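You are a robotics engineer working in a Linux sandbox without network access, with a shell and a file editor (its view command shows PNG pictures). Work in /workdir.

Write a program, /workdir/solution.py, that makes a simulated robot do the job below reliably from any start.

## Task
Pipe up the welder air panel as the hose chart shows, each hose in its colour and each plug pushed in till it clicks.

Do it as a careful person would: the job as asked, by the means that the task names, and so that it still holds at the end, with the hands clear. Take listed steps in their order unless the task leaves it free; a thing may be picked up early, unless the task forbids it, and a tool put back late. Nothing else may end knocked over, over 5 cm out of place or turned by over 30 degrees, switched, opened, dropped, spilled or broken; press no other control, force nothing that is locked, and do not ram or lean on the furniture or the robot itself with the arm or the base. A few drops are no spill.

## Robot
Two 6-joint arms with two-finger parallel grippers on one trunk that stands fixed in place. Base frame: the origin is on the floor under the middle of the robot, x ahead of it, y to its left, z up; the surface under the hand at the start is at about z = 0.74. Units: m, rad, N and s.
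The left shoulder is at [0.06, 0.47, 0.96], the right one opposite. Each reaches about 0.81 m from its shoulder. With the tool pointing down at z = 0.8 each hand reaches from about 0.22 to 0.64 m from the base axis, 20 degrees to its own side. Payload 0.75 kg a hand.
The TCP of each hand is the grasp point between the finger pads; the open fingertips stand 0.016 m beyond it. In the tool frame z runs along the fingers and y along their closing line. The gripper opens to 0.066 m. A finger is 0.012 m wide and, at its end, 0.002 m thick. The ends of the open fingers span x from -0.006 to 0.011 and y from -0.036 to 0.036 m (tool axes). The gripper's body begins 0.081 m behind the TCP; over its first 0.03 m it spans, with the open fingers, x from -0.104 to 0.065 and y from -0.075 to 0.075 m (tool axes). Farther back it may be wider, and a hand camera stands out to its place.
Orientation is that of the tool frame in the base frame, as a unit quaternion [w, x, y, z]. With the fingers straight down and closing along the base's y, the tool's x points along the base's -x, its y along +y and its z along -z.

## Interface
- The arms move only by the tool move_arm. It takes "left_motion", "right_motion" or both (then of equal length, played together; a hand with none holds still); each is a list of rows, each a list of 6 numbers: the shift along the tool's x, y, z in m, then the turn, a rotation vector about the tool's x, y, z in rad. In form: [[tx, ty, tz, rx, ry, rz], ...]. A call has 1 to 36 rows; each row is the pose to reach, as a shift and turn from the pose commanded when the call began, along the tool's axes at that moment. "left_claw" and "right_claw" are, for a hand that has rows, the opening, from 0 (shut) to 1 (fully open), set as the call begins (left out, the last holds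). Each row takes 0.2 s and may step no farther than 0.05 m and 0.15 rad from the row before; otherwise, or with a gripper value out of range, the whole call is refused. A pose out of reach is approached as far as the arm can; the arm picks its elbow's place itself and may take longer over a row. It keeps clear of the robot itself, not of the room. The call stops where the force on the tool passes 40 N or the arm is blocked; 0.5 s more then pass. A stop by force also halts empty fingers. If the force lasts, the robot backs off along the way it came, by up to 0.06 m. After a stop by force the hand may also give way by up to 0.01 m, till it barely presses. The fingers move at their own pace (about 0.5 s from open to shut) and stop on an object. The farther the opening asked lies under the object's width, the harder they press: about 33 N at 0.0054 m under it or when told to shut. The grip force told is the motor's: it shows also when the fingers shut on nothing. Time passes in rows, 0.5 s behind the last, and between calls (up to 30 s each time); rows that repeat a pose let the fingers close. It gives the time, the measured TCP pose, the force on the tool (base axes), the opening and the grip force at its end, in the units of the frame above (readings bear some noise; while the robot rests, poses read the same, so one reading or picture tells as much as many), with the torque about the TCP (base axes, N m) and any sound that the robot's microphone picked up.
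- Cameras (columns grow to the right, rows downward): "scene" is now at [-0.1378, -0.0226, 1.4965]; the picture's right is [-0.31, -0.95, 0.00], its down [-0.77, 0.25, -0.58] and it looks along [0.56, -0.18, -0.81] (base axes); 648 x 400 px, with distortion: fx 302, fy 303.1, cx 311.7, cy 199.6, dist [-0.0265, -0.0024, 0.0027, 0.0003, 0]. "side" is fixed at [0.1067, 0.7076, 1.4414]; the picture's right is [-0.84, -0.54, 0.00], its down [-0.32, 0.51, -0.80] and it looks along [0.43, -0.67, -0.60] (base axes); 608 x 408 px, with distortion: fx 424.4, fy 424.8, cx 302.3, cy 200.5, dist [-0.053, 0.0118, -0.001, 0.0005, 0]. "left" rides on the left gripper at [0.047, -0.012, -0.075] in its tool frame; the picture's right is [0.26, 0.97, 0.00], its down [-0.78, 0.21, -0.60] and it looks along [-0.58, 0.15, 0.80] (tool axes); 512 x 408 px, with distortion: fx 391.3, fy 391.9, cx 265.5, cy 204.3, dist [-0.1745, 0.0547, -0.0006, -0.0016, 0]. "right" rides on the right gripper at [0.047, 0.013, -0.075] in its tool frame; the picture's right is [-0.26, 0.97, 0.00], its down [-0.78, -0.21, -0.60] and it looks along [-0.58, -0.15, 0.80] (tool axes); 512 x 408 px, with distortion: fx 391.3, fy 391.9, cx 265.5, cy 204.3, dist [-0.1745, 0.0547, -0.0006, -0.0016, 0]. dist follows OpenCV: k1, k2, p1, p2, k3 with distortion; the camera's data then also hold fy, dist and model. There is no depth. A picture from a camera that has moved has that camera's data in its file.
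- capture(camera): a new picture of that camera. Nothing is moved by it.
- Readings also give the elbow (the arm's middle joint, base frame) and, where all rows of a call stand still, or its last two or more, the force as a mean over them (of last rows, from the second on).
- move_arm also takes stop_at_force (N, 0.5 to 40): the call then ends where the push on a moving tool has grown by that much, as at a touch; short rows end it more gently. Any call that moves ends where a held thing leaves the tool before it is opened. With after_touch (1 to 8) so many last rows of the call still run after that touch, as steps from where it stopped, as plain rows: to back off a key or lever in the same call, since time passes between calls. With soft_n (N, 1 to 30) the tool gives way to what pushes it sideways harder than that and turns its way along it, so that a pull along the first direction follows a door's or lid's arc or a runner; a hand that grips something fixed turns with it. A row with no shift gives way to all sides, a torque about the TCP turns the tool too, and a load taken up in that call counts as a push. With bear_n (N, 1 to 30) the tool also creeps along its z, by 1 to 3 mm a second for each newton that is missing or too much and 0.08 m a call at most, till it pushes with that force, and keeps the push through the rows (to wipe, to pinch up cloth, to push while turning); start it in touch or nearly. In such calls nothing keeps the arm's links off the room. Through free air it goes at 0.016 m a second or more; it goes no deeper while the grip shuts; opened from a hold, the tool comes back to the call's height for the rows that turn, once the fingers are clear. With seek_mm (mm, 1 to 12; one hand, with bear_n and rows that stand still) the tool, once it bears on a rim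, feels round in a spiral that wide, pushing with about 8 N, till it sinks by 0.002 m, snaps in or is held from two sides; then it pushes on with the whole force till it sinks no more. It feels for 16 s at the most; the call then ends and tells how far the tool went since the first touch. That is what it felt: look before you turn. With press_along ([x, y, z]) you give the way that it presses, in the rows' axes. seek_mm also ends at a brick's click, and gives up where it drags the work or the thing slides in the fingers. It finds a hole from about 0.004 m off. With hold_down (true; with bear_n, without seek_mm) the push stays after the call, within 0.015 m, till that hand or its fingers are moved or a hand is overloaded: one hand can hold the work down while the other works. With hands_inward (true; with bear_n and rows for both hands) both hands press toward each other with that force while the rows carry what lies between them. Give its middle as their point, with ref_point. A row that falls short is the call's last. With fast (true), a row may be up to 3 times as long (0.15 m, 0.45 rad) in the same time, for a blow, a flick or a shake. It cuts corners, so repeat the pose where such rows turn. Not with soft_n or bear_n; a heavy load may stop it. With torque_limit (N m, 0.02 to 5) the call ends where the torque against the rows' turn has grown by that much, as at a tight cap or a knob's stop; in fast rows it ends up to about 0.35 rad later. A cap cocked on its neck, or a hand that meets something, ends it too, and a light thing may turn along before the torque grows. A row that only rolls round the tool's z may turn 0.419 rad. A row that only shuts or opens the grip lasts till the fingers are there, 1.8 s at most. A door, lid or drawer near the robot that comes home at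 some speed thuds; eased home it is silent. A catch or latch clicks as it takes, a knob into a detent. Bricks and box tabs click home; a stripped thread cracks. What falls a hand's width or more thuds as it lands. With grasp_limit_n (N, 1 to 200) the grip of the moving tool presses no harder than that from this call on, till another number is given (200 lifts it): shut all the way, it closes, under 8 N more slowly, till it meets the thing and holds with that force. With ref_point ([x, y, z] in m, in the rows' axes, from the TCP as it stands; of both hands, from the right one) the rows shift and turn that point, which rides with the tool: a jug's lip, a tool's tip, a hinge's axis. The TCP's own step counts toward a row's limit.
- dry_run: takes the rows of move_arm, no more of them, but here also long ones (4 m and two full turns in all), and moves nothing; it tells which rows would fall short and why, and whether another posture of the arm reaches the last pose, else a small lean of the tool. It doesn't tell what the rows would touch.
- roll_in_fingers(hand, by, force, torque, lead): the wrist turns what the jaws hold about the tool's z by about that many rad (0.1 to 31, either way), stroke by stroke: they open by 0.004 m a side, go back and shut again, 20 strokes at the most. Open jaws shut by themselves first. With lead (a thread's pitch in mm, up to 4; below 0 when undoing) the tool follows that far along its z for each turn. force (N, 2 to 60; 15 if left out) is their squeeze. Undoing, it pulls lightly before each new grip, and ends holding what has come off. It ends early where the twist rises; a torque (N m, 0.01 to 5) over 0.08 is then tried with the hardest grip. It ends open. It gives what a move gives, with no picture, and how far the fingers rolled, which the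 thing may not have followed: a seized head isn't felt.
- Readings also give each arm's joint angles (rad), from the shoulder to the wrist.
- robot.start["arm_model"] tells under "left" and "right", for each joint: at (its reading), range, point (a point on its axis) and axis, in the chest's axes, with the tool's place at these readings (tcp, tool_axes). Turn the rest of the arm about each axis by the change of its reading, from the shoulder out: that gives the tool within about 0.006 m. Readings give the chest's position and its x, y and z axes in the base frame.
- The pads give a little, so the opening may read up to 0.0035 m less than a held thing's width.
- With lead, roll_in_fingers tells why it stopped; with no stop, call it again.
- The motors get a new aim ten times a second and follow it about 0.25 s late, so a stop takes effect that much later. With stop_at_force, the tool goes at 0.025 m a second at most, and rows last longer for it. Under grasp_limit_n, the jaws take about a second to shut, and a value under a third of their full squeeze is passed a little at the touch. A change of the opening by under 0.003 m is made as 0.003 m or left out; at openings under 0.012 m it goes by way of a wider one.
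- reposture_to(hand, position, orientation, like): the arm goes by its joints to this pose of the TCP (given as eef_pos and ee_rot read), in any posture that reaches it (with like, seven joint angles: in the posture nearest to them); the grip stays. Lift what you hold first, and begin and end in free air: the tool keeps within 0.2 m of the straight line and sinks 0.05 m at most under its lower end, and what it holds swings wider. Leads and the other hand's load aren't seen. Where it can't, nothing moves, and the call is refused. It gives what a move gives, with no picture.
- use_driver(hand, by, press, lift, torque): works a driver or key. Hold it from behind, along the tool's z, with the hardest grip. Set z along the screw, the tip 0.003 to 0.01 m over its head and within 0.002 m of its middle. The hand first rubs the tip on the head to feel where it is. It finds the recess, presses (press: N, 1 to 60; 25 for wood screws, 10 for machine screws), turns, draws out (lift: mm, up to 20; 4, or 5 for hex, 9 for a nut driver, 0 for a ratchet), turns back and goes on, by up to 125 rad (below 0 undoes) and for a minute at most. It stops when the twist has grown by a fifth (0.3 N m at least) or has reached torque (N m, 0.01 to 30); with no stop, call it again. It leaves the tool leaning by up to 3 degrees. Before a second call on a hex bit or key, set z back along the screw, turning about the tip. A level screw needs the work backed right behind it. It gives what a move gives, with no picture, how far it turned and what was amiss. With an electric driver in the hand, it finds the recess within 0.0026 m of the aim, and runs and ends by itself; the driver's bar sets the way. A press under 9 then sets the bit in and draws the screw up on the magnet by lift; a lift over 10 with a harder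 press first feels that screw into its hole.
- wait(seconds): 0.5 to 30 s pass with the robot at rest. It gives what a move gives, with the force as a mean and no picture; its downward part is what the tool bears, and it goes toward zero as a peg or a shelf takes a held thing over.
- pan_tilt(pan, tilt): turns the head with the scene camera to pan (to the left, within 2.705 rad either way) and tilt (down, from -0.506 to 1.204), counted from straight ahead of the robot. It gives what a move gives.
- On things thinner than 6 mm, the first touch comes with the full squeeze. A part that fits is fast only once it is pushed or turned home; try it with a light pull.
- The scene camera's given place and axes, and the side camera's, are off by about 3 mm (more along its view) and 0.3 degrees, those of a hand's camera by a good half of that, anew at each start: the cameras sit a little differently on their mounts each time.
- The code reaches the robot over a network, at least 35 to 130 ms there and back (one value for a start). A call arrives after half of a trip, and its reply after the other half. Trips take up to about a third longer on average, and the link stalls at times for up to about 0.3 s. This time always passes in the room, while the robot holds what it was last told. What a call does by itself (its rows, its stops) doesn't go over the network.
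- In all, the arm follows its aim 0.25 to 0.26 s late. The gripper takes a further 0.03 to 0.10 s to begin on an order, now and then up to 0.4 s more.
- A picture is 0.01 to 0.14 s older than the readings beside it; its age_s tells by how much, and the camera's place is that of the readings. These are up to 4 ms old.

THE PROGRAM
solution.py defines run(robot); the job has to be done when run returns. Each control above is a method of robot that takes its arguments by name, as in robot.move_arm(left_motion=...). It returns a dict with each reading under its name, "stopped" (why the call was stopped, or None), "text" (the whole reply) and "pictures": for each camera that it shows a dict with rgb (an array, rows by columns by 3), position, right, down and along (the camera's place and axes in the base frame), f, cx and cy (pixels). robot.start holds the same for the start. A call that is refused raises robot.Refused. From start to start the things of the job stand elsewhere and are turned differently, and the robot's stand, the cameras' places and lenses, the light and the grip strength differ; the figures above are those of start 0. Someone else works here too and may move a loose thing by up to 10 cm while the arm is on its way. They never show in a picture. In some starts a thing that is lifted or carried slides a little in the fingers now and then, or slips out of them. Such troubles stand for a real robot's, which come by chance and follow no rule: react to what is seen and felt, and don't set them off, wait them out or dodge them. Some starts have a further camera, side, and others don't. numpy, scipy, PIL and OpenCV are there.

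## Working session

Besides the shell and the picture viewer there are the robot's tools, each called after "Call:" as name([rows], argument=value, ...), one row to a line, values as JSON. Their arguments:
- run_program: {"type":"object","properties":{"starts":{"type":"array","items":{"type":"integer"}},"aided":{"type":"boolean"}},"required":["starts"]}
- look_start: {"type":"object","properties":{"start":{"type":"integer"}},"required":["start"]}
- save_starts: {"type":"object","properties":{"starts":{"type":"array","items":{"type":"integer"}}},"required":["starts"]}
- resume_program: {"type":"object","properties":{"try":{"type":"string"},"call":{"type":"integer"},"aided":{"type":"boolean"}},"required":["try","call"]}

Start 0 reads:
clock: 0.0
left_eef_pos: [0.2726, 0.0997, 1.0699]
left_ee_rot: [-0.003, 0.0, 1.0, 0.005]
left_ft_force: [0.0, 0.5, -0.6]
left_wrist_torque: [-0.01, 0.03, 0.02]
left_finger_gap: 0.066
left_gripper_force: 0.0
left_joint angles: [1.049, 0.248, 0.0, 1.213, 0.0, 1.695, 1.049]
left_elbow: [0.125, 0.3562, 1.2361]
right_eef_pos: [0.3183, -0.1546, 1.0371]
right_ee_rot: [-0.005, -0.001, 1.0, -0.003]
right_ft_force: [-0.4, -0.1, 0.3]
right_wrist_torque: [-0.04, 0.01, -0.01]
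right_finger_gap: 0.066
right_gripper_force: 0.2
right_joint angles: [0.883, 0.173, 0.0, 1.426, 0.003, 1.555, 0.881]
right_elbow: [0.1302, -0.3848, 1.2451]
chest position: [-0.0, 0.0, 0.9602]
chest axes: [[1.0, 0.0, 0.0], [0.0, 1.0, 0.0], [0.0, 0.0, 1.0]]
head pan, tilt: [-0.316, 0.948]
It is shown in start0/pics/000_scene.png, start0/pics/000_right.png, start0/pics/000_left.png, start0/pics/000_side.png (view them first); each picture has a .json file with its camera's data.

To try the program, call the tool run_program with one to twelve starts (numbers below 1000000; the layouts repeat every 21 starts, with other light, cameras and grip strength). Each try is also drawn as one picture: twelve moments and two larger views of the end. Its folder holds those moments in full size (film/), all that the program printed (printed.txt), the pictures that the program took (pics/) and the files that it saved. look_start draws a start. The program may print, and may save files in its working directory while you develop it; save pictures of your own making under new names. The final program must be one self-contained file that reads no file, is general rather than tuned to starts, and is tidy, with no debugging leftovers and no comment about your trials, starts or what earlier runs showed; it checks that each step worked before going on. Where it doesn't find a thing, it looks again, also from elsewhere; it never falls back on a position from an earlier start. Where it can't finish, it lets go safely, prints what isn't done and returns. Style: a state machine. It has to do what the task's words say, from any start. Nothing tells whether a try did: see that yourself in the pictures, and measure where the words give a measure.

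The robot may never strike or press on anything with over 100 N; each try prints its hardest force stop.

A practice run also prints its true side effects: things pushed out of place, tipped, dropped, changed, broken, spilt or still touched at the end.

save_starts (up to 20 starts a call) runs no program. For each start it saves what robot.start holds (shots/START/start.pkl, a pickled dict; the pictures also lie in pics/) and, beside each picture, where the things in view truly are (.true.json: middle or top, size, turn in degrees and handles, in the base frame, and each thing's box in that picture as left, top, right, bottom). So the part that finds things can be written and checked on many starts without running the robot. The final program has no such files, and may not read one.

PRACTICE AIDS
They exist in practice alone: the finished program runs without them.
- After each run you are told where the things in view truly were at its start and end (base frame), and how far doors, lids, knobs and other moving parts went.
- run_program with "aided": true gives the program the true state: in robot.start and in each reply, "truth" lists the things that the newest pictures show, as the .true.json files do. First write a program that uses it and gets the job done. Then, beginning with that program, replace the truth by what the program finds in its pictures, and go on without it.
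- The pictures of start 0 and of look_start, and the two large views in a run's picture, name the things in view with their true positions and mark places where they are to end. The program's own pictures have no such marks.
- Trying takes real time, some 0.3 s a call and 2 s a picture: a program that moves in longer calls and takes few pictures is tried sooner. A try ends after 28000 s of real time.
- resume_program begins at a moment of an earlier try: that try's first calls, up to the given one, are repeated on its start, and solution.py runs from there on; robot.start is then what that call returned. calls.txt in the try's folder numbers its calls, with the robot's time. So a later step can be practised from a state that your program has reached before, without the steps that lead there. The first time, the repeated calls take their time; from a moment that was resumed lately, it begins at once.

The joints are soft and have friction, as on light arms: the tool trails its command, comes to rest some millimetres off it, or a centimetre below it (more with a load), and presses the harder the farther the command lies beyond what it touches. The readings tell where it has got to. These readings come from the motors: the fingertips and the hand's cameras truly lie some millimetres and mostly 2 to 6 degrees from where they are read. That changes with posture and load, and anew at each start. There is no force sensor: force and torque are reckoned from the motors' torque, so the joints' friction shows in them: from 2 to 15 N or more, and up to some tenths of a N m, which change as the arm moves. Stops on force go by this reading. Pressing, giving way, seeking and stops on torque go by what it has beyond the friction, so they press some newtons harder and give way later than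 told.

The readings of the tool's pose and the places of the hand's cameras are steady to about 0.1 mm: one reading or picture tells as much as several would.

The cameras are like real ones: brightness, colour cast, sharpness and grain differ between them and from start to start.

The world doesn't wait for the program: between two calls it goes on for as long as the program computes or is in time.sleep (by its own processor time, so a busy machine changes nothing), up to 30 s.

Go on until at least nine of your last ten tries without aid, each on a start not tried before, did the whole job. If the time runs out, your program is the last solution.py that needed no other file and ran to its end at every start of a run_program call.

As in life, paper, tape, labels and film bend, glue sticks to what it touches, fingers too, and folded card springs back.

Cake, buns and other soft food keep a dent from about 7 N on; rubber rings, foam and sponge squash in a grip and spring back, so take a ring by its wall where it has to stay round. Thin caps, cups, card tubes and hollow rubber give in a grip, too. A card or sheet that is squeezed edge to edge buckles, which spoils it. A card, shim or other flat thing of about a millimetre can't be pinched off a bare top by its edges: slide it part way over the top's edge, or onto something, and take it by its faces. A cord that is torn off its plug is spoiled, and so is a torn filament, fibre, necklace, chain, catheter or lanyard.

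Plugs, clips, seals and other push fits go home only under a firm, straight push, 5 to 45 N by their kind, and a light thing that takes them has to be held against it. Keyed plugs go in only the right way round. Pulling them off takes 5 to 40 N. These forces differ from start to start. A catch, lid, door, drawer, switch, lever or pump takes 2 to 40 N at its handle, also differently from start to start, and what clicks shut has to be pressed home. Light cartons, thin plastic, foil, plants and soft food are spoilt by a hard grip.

```bash
cd /workdir; ls -laR . | head -60; cat start0/pics/*.json; nproc; free -g; python3 -c "import cv2, scipy, numpy; print(cv2.__version__, scipy.__version__, numpy.__version__)"
```

```text
.:
total 16
drwxr-xr-x  4 agent agent 4096 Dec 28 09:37 .
drwxr-xr-x 22 root  root  4096 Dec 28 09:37 ..
drwxr-xr-x  2 agent agent 4096 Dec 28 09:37 pics
drwxr-xr-x  3 agent agent 4096 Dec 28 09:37 start0

./pics:
total 8
drwxr-xr-x 2 agent agent 4096 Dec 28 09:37 .
drwxr-xr-x 4 agent agent 4096 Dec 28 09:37 ..

./start0:
total 12
drwxr-xr-x 3 agent agent 4096 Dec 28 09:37 .
drwxr-xr-x 4 agent agent 4096 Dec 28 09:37 ..
drwxr-xr-x 2 agent agent 4096 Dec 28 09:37 pics

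./start0/pics:
total 1404
drwxr-xr-x 2 agent agent   4096 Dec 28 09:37 .
drwxr-xr-x 3 agent agent   4096 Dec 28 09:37 ..
-rw-r--r-- 1 agent agent    278 Jan  1  1970 000_left.json
-rw-r--r-- 1 agent agent 333342 Jan  1  1970 000_left.png
-rw-r--r-- 1 agent agent    278 Jan  1  1970 000_right.json
-rw-r--r-- 1 agent agent 295745 Jan  1  1970 000_right.png
-rw-r--r-- 1 agent agent    279 Jan  1  1970 000_scene.json
-rw-r--r-- 1 agent agent 360341 Jan  1  1970 000_scene.png
-rw-r--r-- 1 agent agent    276 Jan  1  1970 000_side.json
-rw-r--r-- 1 agent agent 417059 Jan  1  1970 000_side.png
{"position": [0.2267, 0.0864, 1.1453], "right": [-0.2562, 0.9666, 0.0117], "down": [0.7791, 0.1993, 0.5943], "along": [0.5721, 0.1613, -0.8041], "f": 391.3, "cx": 265.5, "cy": 204.3, "fy": 391.9, "dist": [-0.1745, 0.0547, -0.0006, -0.0016, 0], "model": "radial", "age_s": 0.102}{"position": [0.2722, -0.1421, 1.1136], "right": [0.2546, 0.967, -0.0098], "down": [0.7818, -0.1999, 0.5908], "along": [0.5693, -0.158, -0.8068], "f": 391.3, "cx": 265.5, "cy": 204.3, "fy": 391.9, "dist": [-0.1745, 0.0547, -0.0006, -0.0016, 0], "model": "radial", "age_s": 0.09}{"position": [-0.1378, -0.0226, 1.4965], "right": [-0.3105, -0.9506, 0.0], "down": [-0.7716, 0.252, -0.5841], "along": [0.5552, -0.1813, -0.8117], "f": 302.0, "cx": 311.7, "cy": 199.6, "fy": 303.1, "dist": [-0.0265, -0.0024, 0.0027, 0.0003, 0], "model": "radial", "age_s": 0.081}{"position": [0.1067, 0.7076, 1.4414], "right": [-0.8432, -0.5376, 0.0], "down": [-0.3231, 0.5068, -0.7992], "along": [0.4296, -0.6739, -0.6011], "f": 424.4, "cx": 302.3, "cy": 200.5, "fy": 424.8, "dist": [-0.053, 0.0118, -0.001, 0.0005, 0], "model": "radial", "age_s": 0.076}2
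               total        used        free      shared  buff/cache   available
Mem:               3           0           3           0           0           3
Swap:              0           0           0
4.12.0 1.16.1 2.3.5
```

View /workdir/start0/pics/000_scene.png

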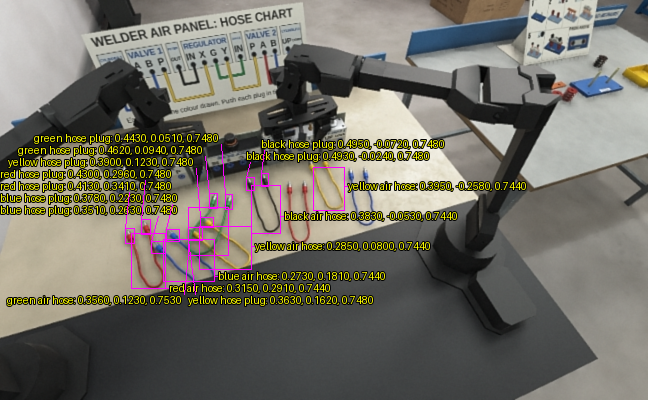

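View /workdir/start0/pics/000_right.png

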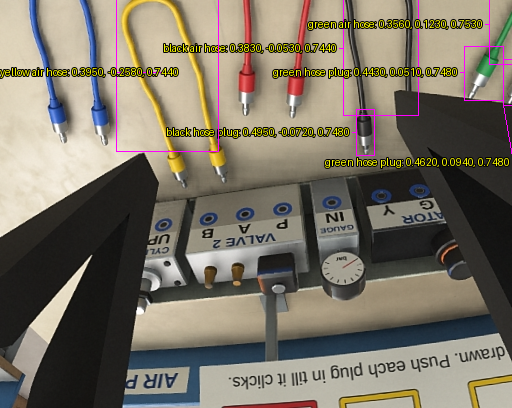

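View /workdir/start0/pics/000_left.png

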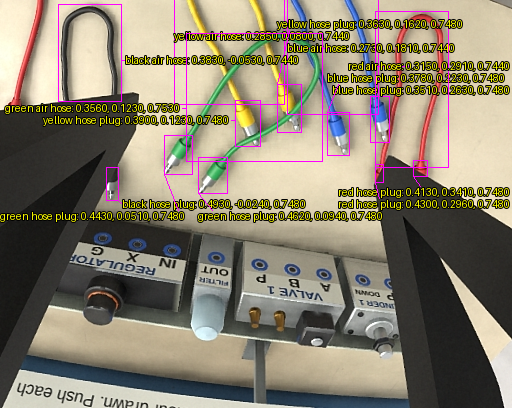

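View /workdir/start0/pics/000_side.png

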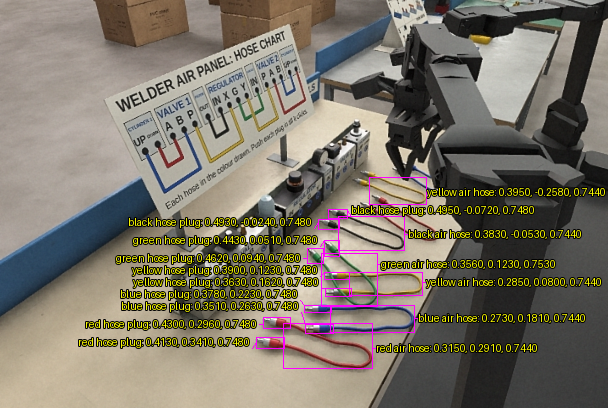

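Call:
save_starts(starts=[0,1,2,3,4,5,6,7,8,9,10,11,12,13,14,15,16,17,18,19])

```text
shots/0: start.pkl, pics/000_scene.true.json, pics/000_right.true.json, pics/000_left.true.json, pics/000_side.true.json
shots/1: start.pkl, pics/000_scene.true.json, pics/000_right.true.json, pics/000_left.true.json, pics/000_side.true.json
shots/2: start.pkl, pics/000_scene.true.json, pics/000_right.true.json, pics/000_left.true.json, pics/000_side.true.json
shots/3: start.pkl, pics/000_scene.true.json, pics/000_right.true.json, pics/000_left.true.json, pics/000_side.true.json
shots/4: start.pkl, pics/000_scene.true.json, pics/000_right.true.json, pics/000_left.true.json, pics/000_side.true.json
shots/5: start.pkl, pics/000_scene.true.json, pics/000_right.true.json, pics/000_left.true.json, pics/000_side.true.json
shots/6: start.pkl, pics/000_scene.true.json, pics/000_right.true.json, pics/000_left.true.json, pics/000_side.true.json
shots/7: start.pkl, pics/000_scene.true.json, pics/000_right.true.json, pics/000_left.true.json, pics/000_side.true.json
shots/8: start.pkl, pics/000_scene.true.json, pics/000_right.true.json, pics/000_left.true.json, pics/000_side.true.json
shots/9: start.pkl, pics/000_scene.true.json, pics/000_right.true.json, pics/000_left.true.json, pics/000_side.true.json
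shots/10: start.pkl, pics/000_scene.true.json, pics/000_right.true.json, pics/000_left.true.json, pics/000_side.true.json
shots/11: start.pkl, pics/000_scene.true.json, pics/000_right.true.json, pics/000_left.true.json, pics/000_side.true.json
shots/12: start.pkl, pics/000_scene.true.json, pics/000_right.true.json, pics/000_left.true.json, pics/000_side.true.json
shots/13: start.pkl, pics/000_scene.true.json, pics/000_right.true.json, pics/000_left.true.json, pics/000_side.true.json
shots/14: start.pkl, pics/000_scene.true.json, pics/000_right.true.json, pics/000_left.true.json, pics/000_side.true.json
shots/15: start.pkl, pics/000_scene.true.json, pics/000_right.true.json, pics/000_left.true.json, pics/000_side.true.json
shots/16: start.pkl, pics/000_scene.true.json, pics/000_right.true.json, pics/000_left.true.json, pics/000_side.true.json
shots/17: start.pkl, pics/000_scene.true.json, pics/000_right.true.json, pics/000_left.true.json, pics/000_side.true.json
shots/18: start.pkl, pics/000_scene.true.json, pics/000_right.true.json, pics/000_left.true.json, pics/000_side.true.json
shots/19: start.pkl, pics/000_scene.true.json, pics/000_right.true.json, pics/000_left.true.json, pics/000_side.true.json
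```

```bash
cd /workdir; ls shots shots/0 shots/0/*; python3 -c "
import pickle
d=pickle.load(open('shots/0/start.pkl','rb'))
for k,v in d.items():
    if k=='pictures':
        for c,p in v.items(): print(c,{a:(b if a!='rgb' else b.shape) for a,b in p.items()})
    else: print(k,repr(v))
"; cat shots/0/pics/*scene.true.json
```

```text
shots/0/start.pkl

shots:
0
1
10
11
12
13
14
15
16
17
18
19
2
3
4
5
6
7
8
9

shots/0:
pics
start.pkl

shots/0/pics:
000_left.json
000_left.png
000_left.true.json
000_right.json
000_right.png
000_right.true.json
000_scene.json
000_scene.png
000_scene.true.json
000_side.json
000_side.png
000_side.true.json
stopped None
text 'clock: 0.0\nleft_eef_pos: [0.2726, 0.0997, 1.0699]\nleft_ee_rot: [-0.003, 0.0, 1.0, 0.005]\nleft_ft_force: [0.0, 0.5, -0.6]\nleft_wrist_torque: [-0.01, 0.03, 0.02]\nleft_finger_gap: 0.066\nleft_gripper_force: 0.0\nleft_joint angles: [1.049, 0.248, 0.0, 1.213, 0.0, 1.695, 1.049]\nleft_elbow: [0.125, 0.3562, 1.2361]\nright_eef_pos: [0.3183, -0.1546, 1.0371]\nright_ee_rot: [-0.005, -0.001, 1.0, -0.003]\nright_ft_force: [-0.4, -0.1, 0.3]\nright_wrist_torque: [-0.04, 0.01, -0.01]\nright_finger_gap: 0.066\nright_gripper_force: 0.2\nright_joint angles: [0.883, 0.173, 0.0, 1.426, 0.003, 1.555, 0.881]\nright_elbow: [0.1302, -0.3848, 1.2451]\nchest position: [-0.0, 0.0, 0.9602]\nchest axes: [[1.0, 0.0, 0.0], [0.0, 1.0, 0.0], [0.0, 0.0, 1.0]]\nhead pan, tilt: [-0.316, 0.948]'
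clock 0.0
left_eef_pos [0.2726, 0.0997, 1.0699]
left_ee_rot [-0.003, 0.0, 1.0, 0.005]
left_ft_force [0.0, 0.5, -0.6]
left_wrist_torque [-0.01, 0.03, 0.02]
left_finger_gap 0.066
left_gripper_force 0.0
left_joint angles [1.049, 0.248, 0.0, 1.213, 0.0, 1.695, 1.049]
left_elbow [0.125, 0.3562, 1.2361]
right_eef_pos [0.3183, -0.1546, 1.0371]
right_ee_rot [-0.005, -0.001, 1.0, -0.003]
right_ft_force [-0.4, -0.1, 0.3]
right_wrist_torque [-0.04, 0.01, -0.01]
right_finger_gap 0.066
right_gripper_force 0.2
right_joint angles [0.883, 0.173, 0.0, 1.426, 0.003, 1.555, 0.881]
right_elbow [0.1302, -0.3848, 1.2451]
chest position [-0.0, 0.0, 0.9602]
chest axes [[1.0, 0.0, 0.0], [0.0, 1.0, 0.0], [0.0, 0.0, 1.0]]
head pan, tilt [-0.316, 0.948]
scene {'position': array([-0.1378, -0.0226,  1.4965]), 'right': array([-0.3105, -0.9506,  0.    ]), 'down': array([-0.7716,  0.252 , -0.5841]), 'along': array([ 0.5552, -0.1813, -0.8117]), 'f': 302.0, 'cx': 311.7, 'cy': 199.6, 'fy': 303.1, 'dist': array([-0.0265, -0.0024,  0.0027,  0.0003,  0.    ]), 'model': 'radial', 'age_s': 0.081, 'rgb': (400, 648, 3)}
right {'position': array([ 0.2722, -0.1421,  1.1136]), 'right': array([ 0.2546,  0.967 , -0.0098]), 'down': array([ 0.7818, -0.1999,  0.5908]), 'along': array([ 0.5693, -0.158 , -0.8068]), 'f': 391.3, 'cx': 265.5, 'cy': 204.3, 'fy': 391.9, 'dist': array([-0.1745,  0.0547, -0.0006, -0.0016,  0.    ]), 'model': 'radial', 'age_s': 0.09, 'rgb': (408, 512, 3)}
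left {'position': array([0.2267, 0.0864, 1.1453]), 'right': array([-0.2562,  0.9666,  0.0117]), 'down': array([0.7791, 0.1993, 0.5943]), 'along': array([ 0.5721,  0.1613, -0.8041]), 'f': 391.3, 'cx': 265.5, 'cy': 204.3, 'fy': 391.9, 'dist': array([-0.1745,  0.0547, -0.0006, -0.0016,  0.    ]), 'model': 'radial', 'age_s': 0.102, 'rgb': (408, 512, 3)}
side {'position': array([0.1067, 0.7076, 1.4414]), 'right': array([-0.8432, -0.5376,  0.    ]), 'down': array([-0.3231,  0.5068, -0.7992]), 'along': array([ 0.4296, -0.6739, -0.6011]), 'f': 424.4, 'cx': 302.3, 'cy': 200.5, 'fy': 424.8, 'dist': array([-0.053 ,  0.0118, -0.001 ,  0.0005,  0.    ]), 'model': 'radial', 'age_s': 0.076, 'rgb': (408, 608, 3)}
arm_model {'left': {'at': [1.04912, 0.24749, 0.0, 1.21248, 0.0007, 1.69419, 1.04842], 'range': [[-3.05433, 3.05433], [-1.81514, 1.22173], [0.0, 0.0], [0.03491, 3.10669], [-3.05433, 3.05433], [-1.8326, 2.19911], [-3.05433, 3.05433]], 'point': [[0.06, 0.47, -0.0481], [0.06, 0.47, 0.0], [0.06, 0.47, 0.0], [0.1254, 0.3562, 0.2763], [0.2244, 0.1839, 0.2984], [0.274, 0.0977, 0.3095], [0.2733, 0.0988, 0.2047]], 'axis': [[0.0, 0.0, -1.0], [0.867, 0.4983, 0.0], [0.0, 0.0, 0.0], [0.867, 0.4983, 0.0], [-0.4953, 0.8617, -0.1107], [0.867, 0.4983, -0.0008], [0.0069, -0.0105, 0.9999]], 'slides': [False, False, False, False, False, False, False], 'tcp': [0.2727, 0.0998, 0.1097], 'tool_axes': [[-1.0, -0.0001, 0.0061], [0.0, 0.9999, 0.0105], [-0.0061, 0.0105, -0.9999]]}, 'right': {'at': [0.88366, 0.17296, 0.0, 1.42576, 0.00349, 1.55544, 0.88174], 'range': [[-3.05433, 3.05433], [-1.81514, 1.22173], [0.0, 0.0], [0.03491, 3.10669], [-3.05433, 3.05433], [-1.8326, 2.19911], [-3.05433, 3.05433]], 'point': [[0.06, -0.47, -0.048], [0.06, -0.47, 0.0], [0.06, -0.47, 0.0], [0.13, -0.3847, 0.2853], [0.2568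, -0.2302, 0.2797], [0.3202, -0.1529, 0.2769], [0.3191, -0.1537, 0.1721]], 'axis': [[0.0, 0.0, 1.0], [-0.773, 0.6344, 0.0], [0.0, 0.0, 0.0], [-0.773, 0.6344, 0.0], [0.6341, 0.7727, -0.028], [-0.773, 0.6344, 0.0034], [-0.0106, -0.0075, -0.9999]], 'slides': [False, False, False, False, False, False, False], 'tcp': [0.3182, -0.1544, 0.0772], 'tool_axes': [[-1.0, -0.001, 0.0098], [-0.0011, 1.0, -0.0075], [-0.0098, -0.0075, -0.9999]]}}
{"time_s": 0.0, "things": [{"name": "blue air hose", "centre": [0.273, 0.181, 0.744], "corners": [[0.357, 0.209, 0.748], [0.331, 0.249, 0.748], [0.203, 0.156, 0.743], [0.223, 0.127, 0.743]], "top_z": 0.748, "box": [163, 239, 214, 281]}, {"name": "blue hose plug", "centre": [0.351, 0.263, 0.748], "size": [0.016, 0.016, 0.054], "yaw": -56.0, "tilt": 90, "foot_top_z": [0.74, 0.756], "box": [151, 241, 165, 253]}, {"name": "blue hose plug", "centre": [0.378, 0.223, 0.748], "size": [0.016, 0.016, 0.054], "yaw": -56.0, "tilt": 90, "foot_top_z": [0.74, 0.756], "box": [166, 229, 179, 241]}, {"name": "red air hose", "centre": [0.315, 0.291, 0.744], "corners": [[0.406, 0.288, 0.748], [0.39, 0.333, 0.748], [0.242, 0.287, 0.743], [0.244, 0.258, 0.743]], "top_z": 0.748, "box": [131, 233, 165, 288]}, {"name": "red hose plug", "centre": [0.413, 0.341, 0.748], "size": [0.016, 0.016, 0.054], "yaw": -70.0, "tilt": 90, "foot_top_z": [0.74, 0.756], "box": [125, 228, 134, 243]}, {"name": "red hose plug", "centre": [0.43, 0.296, 0.748], "size": [0.016, 0.016, 0.054], "yaw": -70.0, "tilt": 90, "foot_top_z": [0.74, 0.756], "box": [141, 219, 150, 234]}, {"name": "yellow air hose", "centre": [0.285, 0.08, 0.744], "corners": [[0.369, 0.108, 0.748], [0.342, 0.148, 0.748], [0.22, 0.061, 0.743], [0.243, 0.026, 0.743]], "top_z": 0.748, "box": [199, 226, 251, 269]}, {"name": "yellow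 hose plug", "centre": [0.363, 0.162, 0.748], "size": [0.016, 0.016, 0.054], "yaw": -56.0, "tilt": 90, "foot_top_z": [0.74, 0.756], "box": [188, 227, 202, 240]}, {"name": "yellow hose plug", "centre": [0.39, 0.123, 0.748], "size": [0.016, 0.016, 0.054], "yaw": -56.0, "tilt": 90, "foot_top_z": [0.74, 0.756], "box": [200, 217, 213, 227]}, {"name": "black air hose", "centre": [0.383, -0.053, 0.744], "corners": [[0.47, -0.073, 0.748], [0.468, -0.025, 0.748], [0.309, -0.038, 0.743], [0.314, -0.073, 0.743]], "top_z": 0.748, "box": [251, 185, 280, 233]}, {"name": "black hose plug", "centre": [0.493, -0.024, 0.748], "size": [0.016, 0.016, 0.054], "yaw": -87.0, "tilt": 90, "foot_top_z": [0.74, 0.756], "box": [246, 177, 254, 190]}, {"name": "black hose plug", "centre": [0.495, -0.072, 0.748], "size": [0.016, 0.016, 0.054], "yaw": -87.0, "tilt": 90, "foot_top_z": [0.74, 0.756], "box": [261, 173, 268, 186]}, {"name": "green air hose", "centre": [0.356, 0.123, 0.753], "corners": [[0.439, 0.104, 0.748], [0.312, 0.177, 0.756], [0.291, 0.132, 0.753], [0.42, 0.061, 0.748]], "top_z": 0.76, "box": [188, 207, 228, 255]}, {"name": "green hose plug", "centre": [0.462, 0.094, 0.748], "size": [0.016, 0.016, 0.054], "yaw": -113.0, "tilt": 89, "foot_top_z": [0.74, 0.757], "box": [209, 193, 217, 208]}, {"name": "green hose plug", "centre": [0.443, 0.051, 0.748], "size": [0.016, 0.016, 0.054], "yaw": -113.0, "tilt": 90, "foot_top_z": [0.739, 0.757], "box": [225, 194, 232, 209]}, {"name": "yellow air hose", "centre": [0.395, -0.258, 0.744], "corners": [[0.48, -0.283, 0.748], [0.481, -0.235, 0.748], [0.331, -0.237, 0.743], [0.329, -0.279, 0.743]], "top_z": 0.748, "box": [313, 167, 344, 210]}]}
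```

```bash
cd /workdir; mkdir -p dev; cat > dev/mont.py <<'E'
import sys, cv2, numpy as np
def mont(files, out, cols=2, scale=1.0):
    ims=[cv2.imread(f) if isinstance(f,str) else f for f in files]
    ims=[i for i in ims if i is not None]
    if scale!=1: ims=[cv2.resize(i,None,fx=scale,fy=scale,interpolation=cv2.INTER_CUBIC if scale>1 else cv2.INTER_AREA) for i in ims]
    h=max(i.shape[0] for i in ims); w=max(i.shape[1] for i in ims)
    rows=(len(ims)+cols-1)//cols
    M=np.zeros((rows*h,cols*w,3),np.uint8)
    for k,i in enumerate(ims):
        r,c=divmod(k,cols); M[r*h:r*h+i.shape[0],c*w:c*w+i.shape[1]]=i
    cv2.imwrite(out,M)
if __name__=='__main__':
    mont(sys.argv[4:],sys.argv[1],int(sys.argv[2]),float(sys.argv[3]))
E
python3 dev/mont.py dev/m1.png 3 1 shots/{0,1,2,3,4,5,6,7,8}/pics/000_scene.png
python3 dev/mont.py dev/m2.png 3 1 shots/{9,10,11,12,13,14,15,16,17}/pics/000_scene.png
python3 -c "
import json,glob
names=set()
for f in glob.glob('shots/*/pics/*.true.json'):
    for t in json.load(open(f))['things']: names.add(t['name'])
print(names)
"; cat shots/0/pics/*right.true.json
```

```text
{'yellow hose plug', 'black air hose', 'blue air hose', 'yellow air hose', 'black hose plug', 'red air hose', 'green hose plug', 'red hose plug', 'blue hose plug', 'green air hose'}
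{"time_s": 0.0, "things": [{"name": "blue air hose", "centre": [0.273, 0.181, 0.744], "corners": [[0.357, 0.209, 0.748], [0.331, 0.249, 0.748], [0.203, 0.156, 0.743], [0.223, 0.127, 0.743]], "top_z": 0.748}, {"name": "blue hose plug", "centre": [0.351, 0.263, 0.748], "size": [0.016, 0.016, 0.054], "yaw": -56.0, "tilt": 90, "foot_top_z": [0.74, 0.756]}, {"name": "blue hose plug", "centre": [0.378, 0.223, 0.748], "size": [0.016, 0.016, 0.054], "yaw": -56.0, "tilt": 90, "foot_top_z": [0.74, 0.756]}, {"name": "red air hose", "centre": [0.315, 0.291, 0.744], "corners": [[0.406, 0.288, 0.748], [0.39, 0.333, 0.748], [0.242, 0.287, 0.743], [0.244, 0.258, 0.743]], "top_z": 0.748}, {"name": "red hose plug", "centre": [0.413, 0.341, 0.748], "size": [0.016, 0.016, 0.054], "yaw": -70.0, "tilt": 90, "foot_top_z": [0.74, 0.756]}, {"name": "red hose plug", "centre": [0.43, 0.296, 0.748], "size": [0.016, 0.016, 0.054], "yaw": -70.0, "tilt": 90, "foot_top_z": [0.74, 0.756]}, {"name": "yellow air hose", "centre": [0.285, 0.08, 0.744], "corners": [[0.369, 0.108, 0.748], [0.342, 0.148, 0.748], [0.22, 0.061, 0.743], [0.243, 0.026, 0.743]], "top_z": 0.748}, {"name": "yellow hose plug", "centre": [0.363, 0.162, 0.748], "size": [0.016, 0.016, 0.054], "yaw": -56.0, "tilt": 90, "foot_top_z": [0.74, 0.756]}, {"name": "yellow hose plug", "centre": [0.39, 0.123, 0.748], "size": [0.016, 0.016, 0.054], "yaw": -56.0, "tilt": 90, "foot_top_z": [0.74, 0.756]}, {"name": "black air hose", "centre": [0.383, -0.053, 0.744], "corners": [[0.47, -0.073, 0.748], [0.468, -0.025, 0.748], [0.309, -0.038, 0.743], [0.314, -0.073, 0.743]], "top_z": 0.748, "box": [343, -21, 418, 115]}, {"name": "black hose plug", "centre": [0.493, -0.024, 0.748], "size": [0.016, 0.016, 0.054], "yaw": -87.0, "tilt": 90, "foot_top_z": [0.74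, 0.756]}, {"name": "black hose plug", "centre": [0.495, -0.072, 0.748], "size": [0.016, 0.016, 0.054], "yaw": -87.0, "tilt": 90, "foot_top_z": [0.74, 0.756], "box": [356, 109, 374, 155]}, {"name": "green air hose", "centre": [0.356, 0.123, 0.753], "corners": [[0.439, 0.104, 0.748], [0.312, 0.177, 0.756], [0.291, 0.132, 0.753], [0.42, 0.061, 0.748]], "top_z": 0.76, "box": [489, -12, 535, 64]}, {"name": "green hose plug", "centre": [0.462, 0.094, 0.748], "size": [0.016, 0.016, 0.054], "yaw": -113.0, "tilt": 89, "foot_top_z": [0.74, 0.757], "box": [503, 59, 537, 105]}, {"name": "green hose plug", "centre": [0.443, 0.051, 0.748], "size": [0.016, 0.016, 0.054], "yaw": -113.0, "tilt": 90, "foot_top_z": [0.739, 0.757], "box": [464, 46, 503, 100]}, {"name": "yellow air hose", "centre": [0.395, -0.258, 0.744], "corners": [[0.48, -0.283, 0.748], [0.481, -0.235, 0.748], [0.331, -0.237, 0.743], [0.329, -0.279, 0.743]], "top_z": 0.748, "box": [116, -8, 218, 151]}]}
```

View /workdir/dev/m1.png

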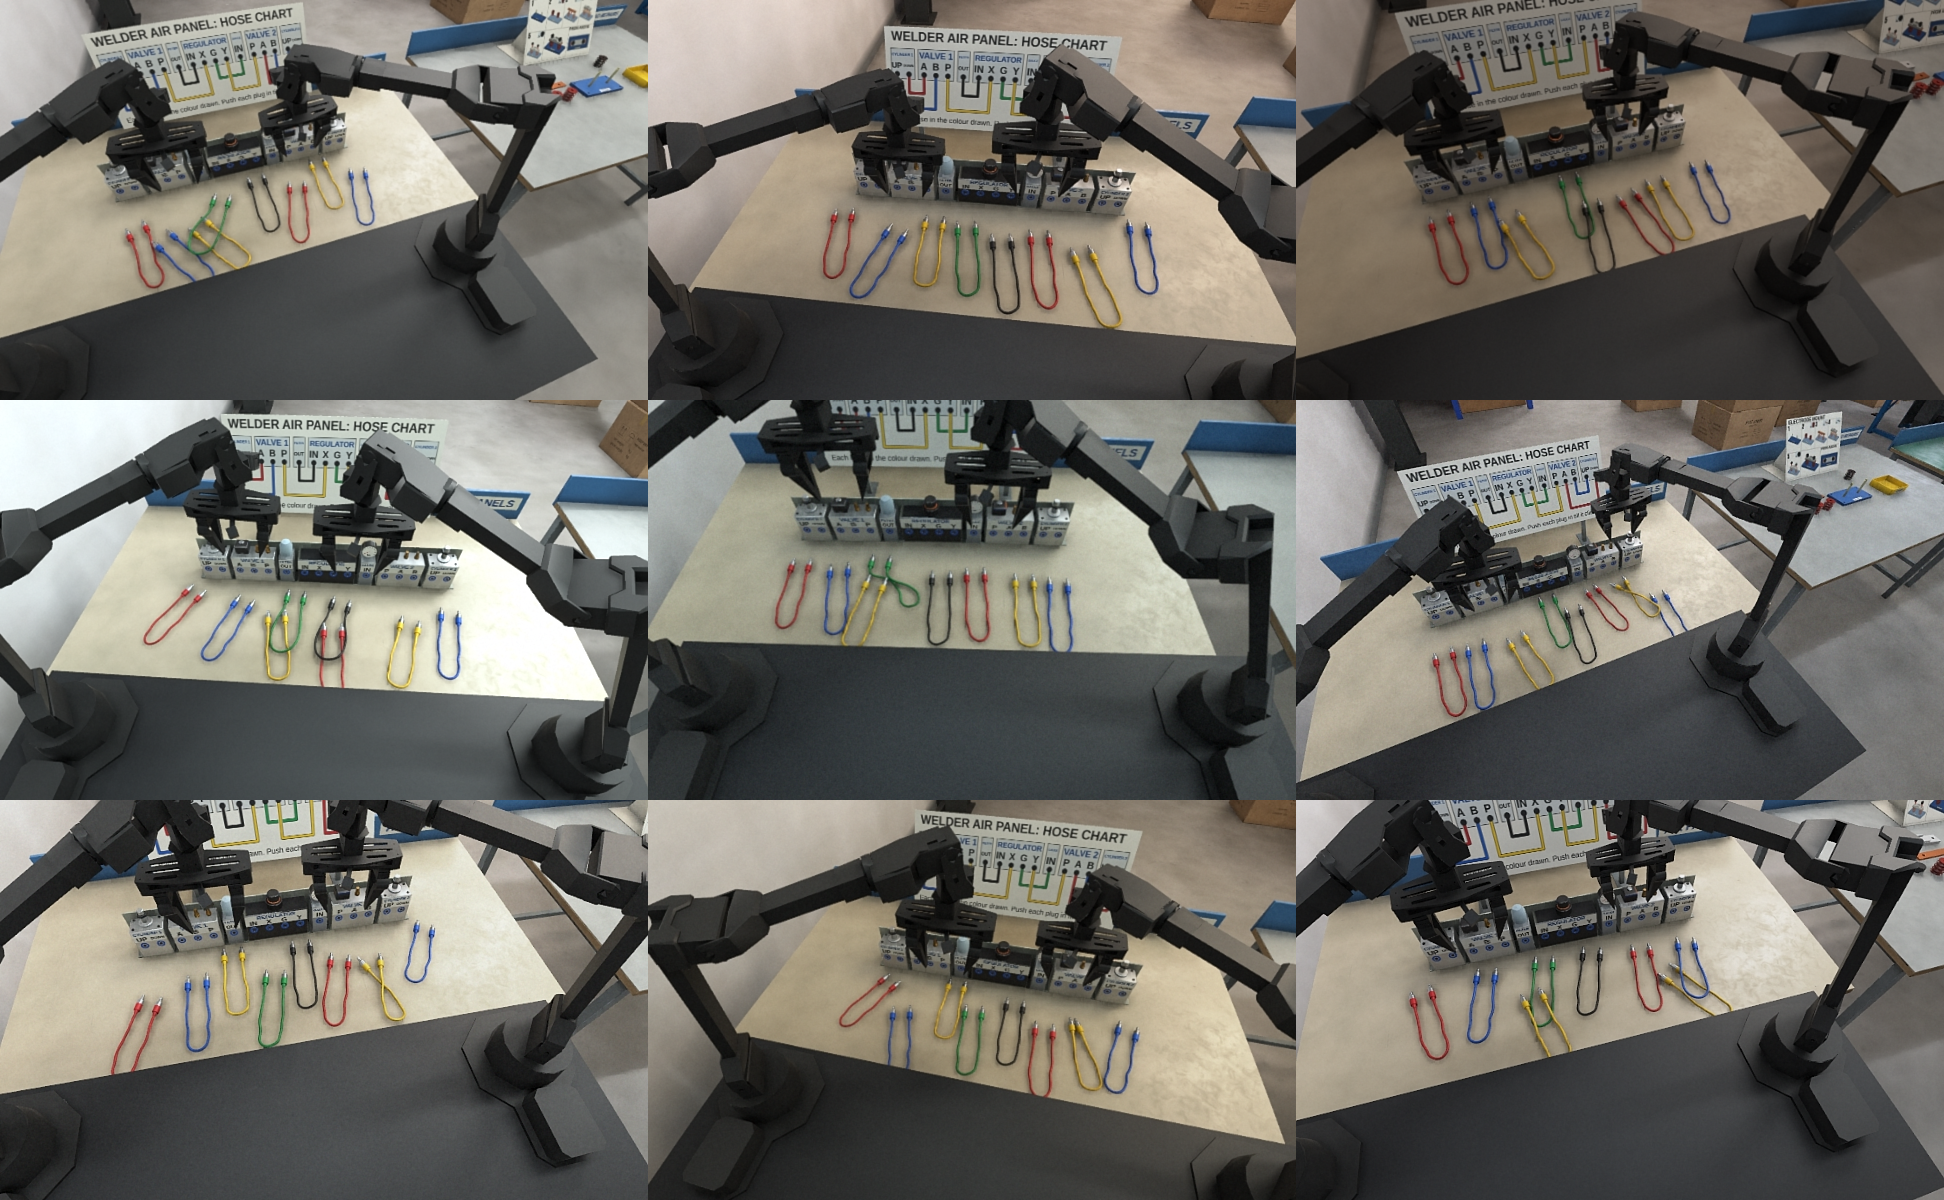

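View /workdir/dev/m2.png

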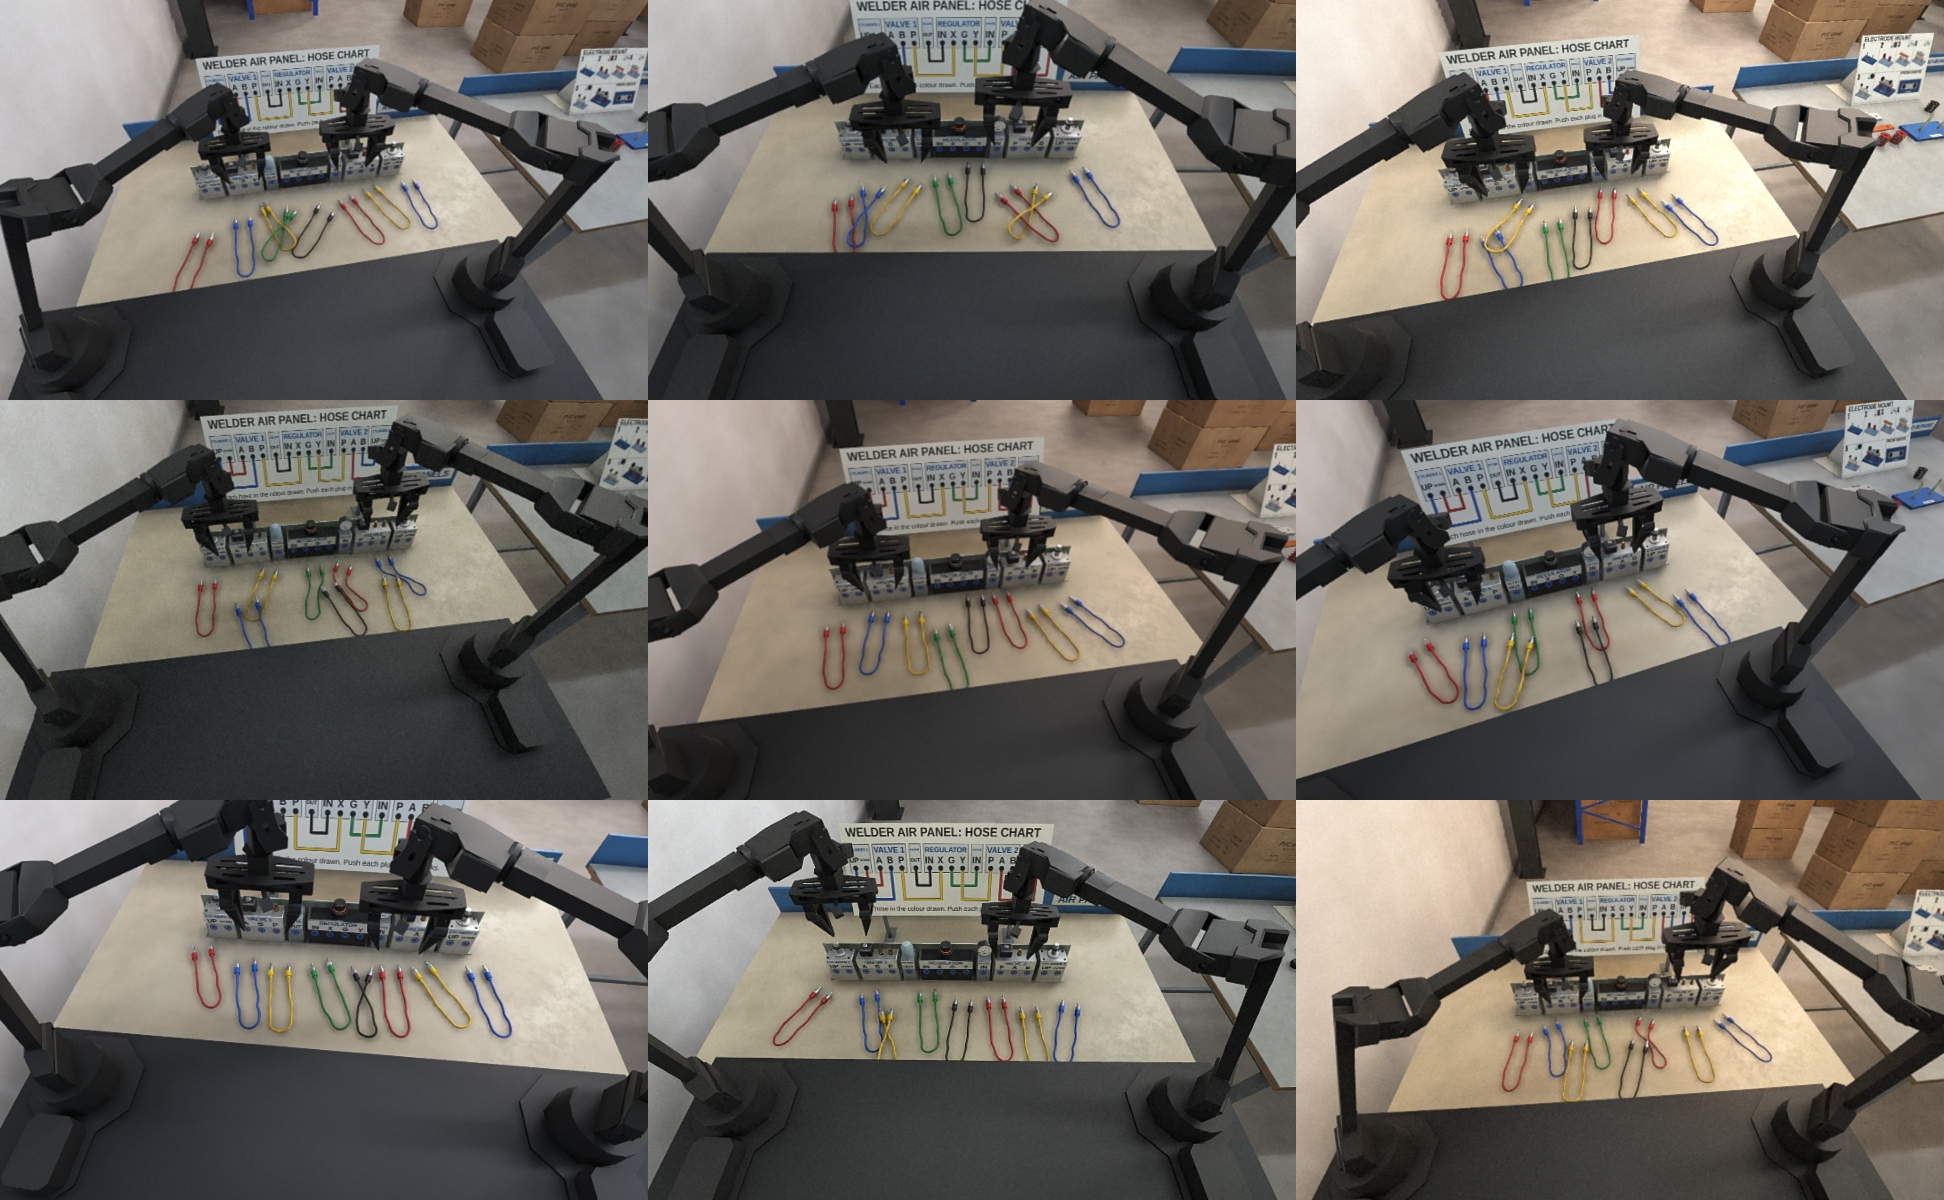

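```bash
cd /workdir; ls shots/*/pics/000_side.png | wc -l; python3 - <<'E'
import sys; sys.path.insert(0,'dev')
from mont import mont
import cv2
ims=[]
for s in range(20):
    i=cv2.imread(f'shots/{s}/pics/000_side.png')
    if i is not None: ims.append(i)
mont(ims[:9],'dev/m1.png',3,1)
mont([f'shots/{s}/pics/000_{c}.png' for s in (0,1) for c in ('left','right')],'dev/m2.png',2,1.8)
E
```

```text
20
```

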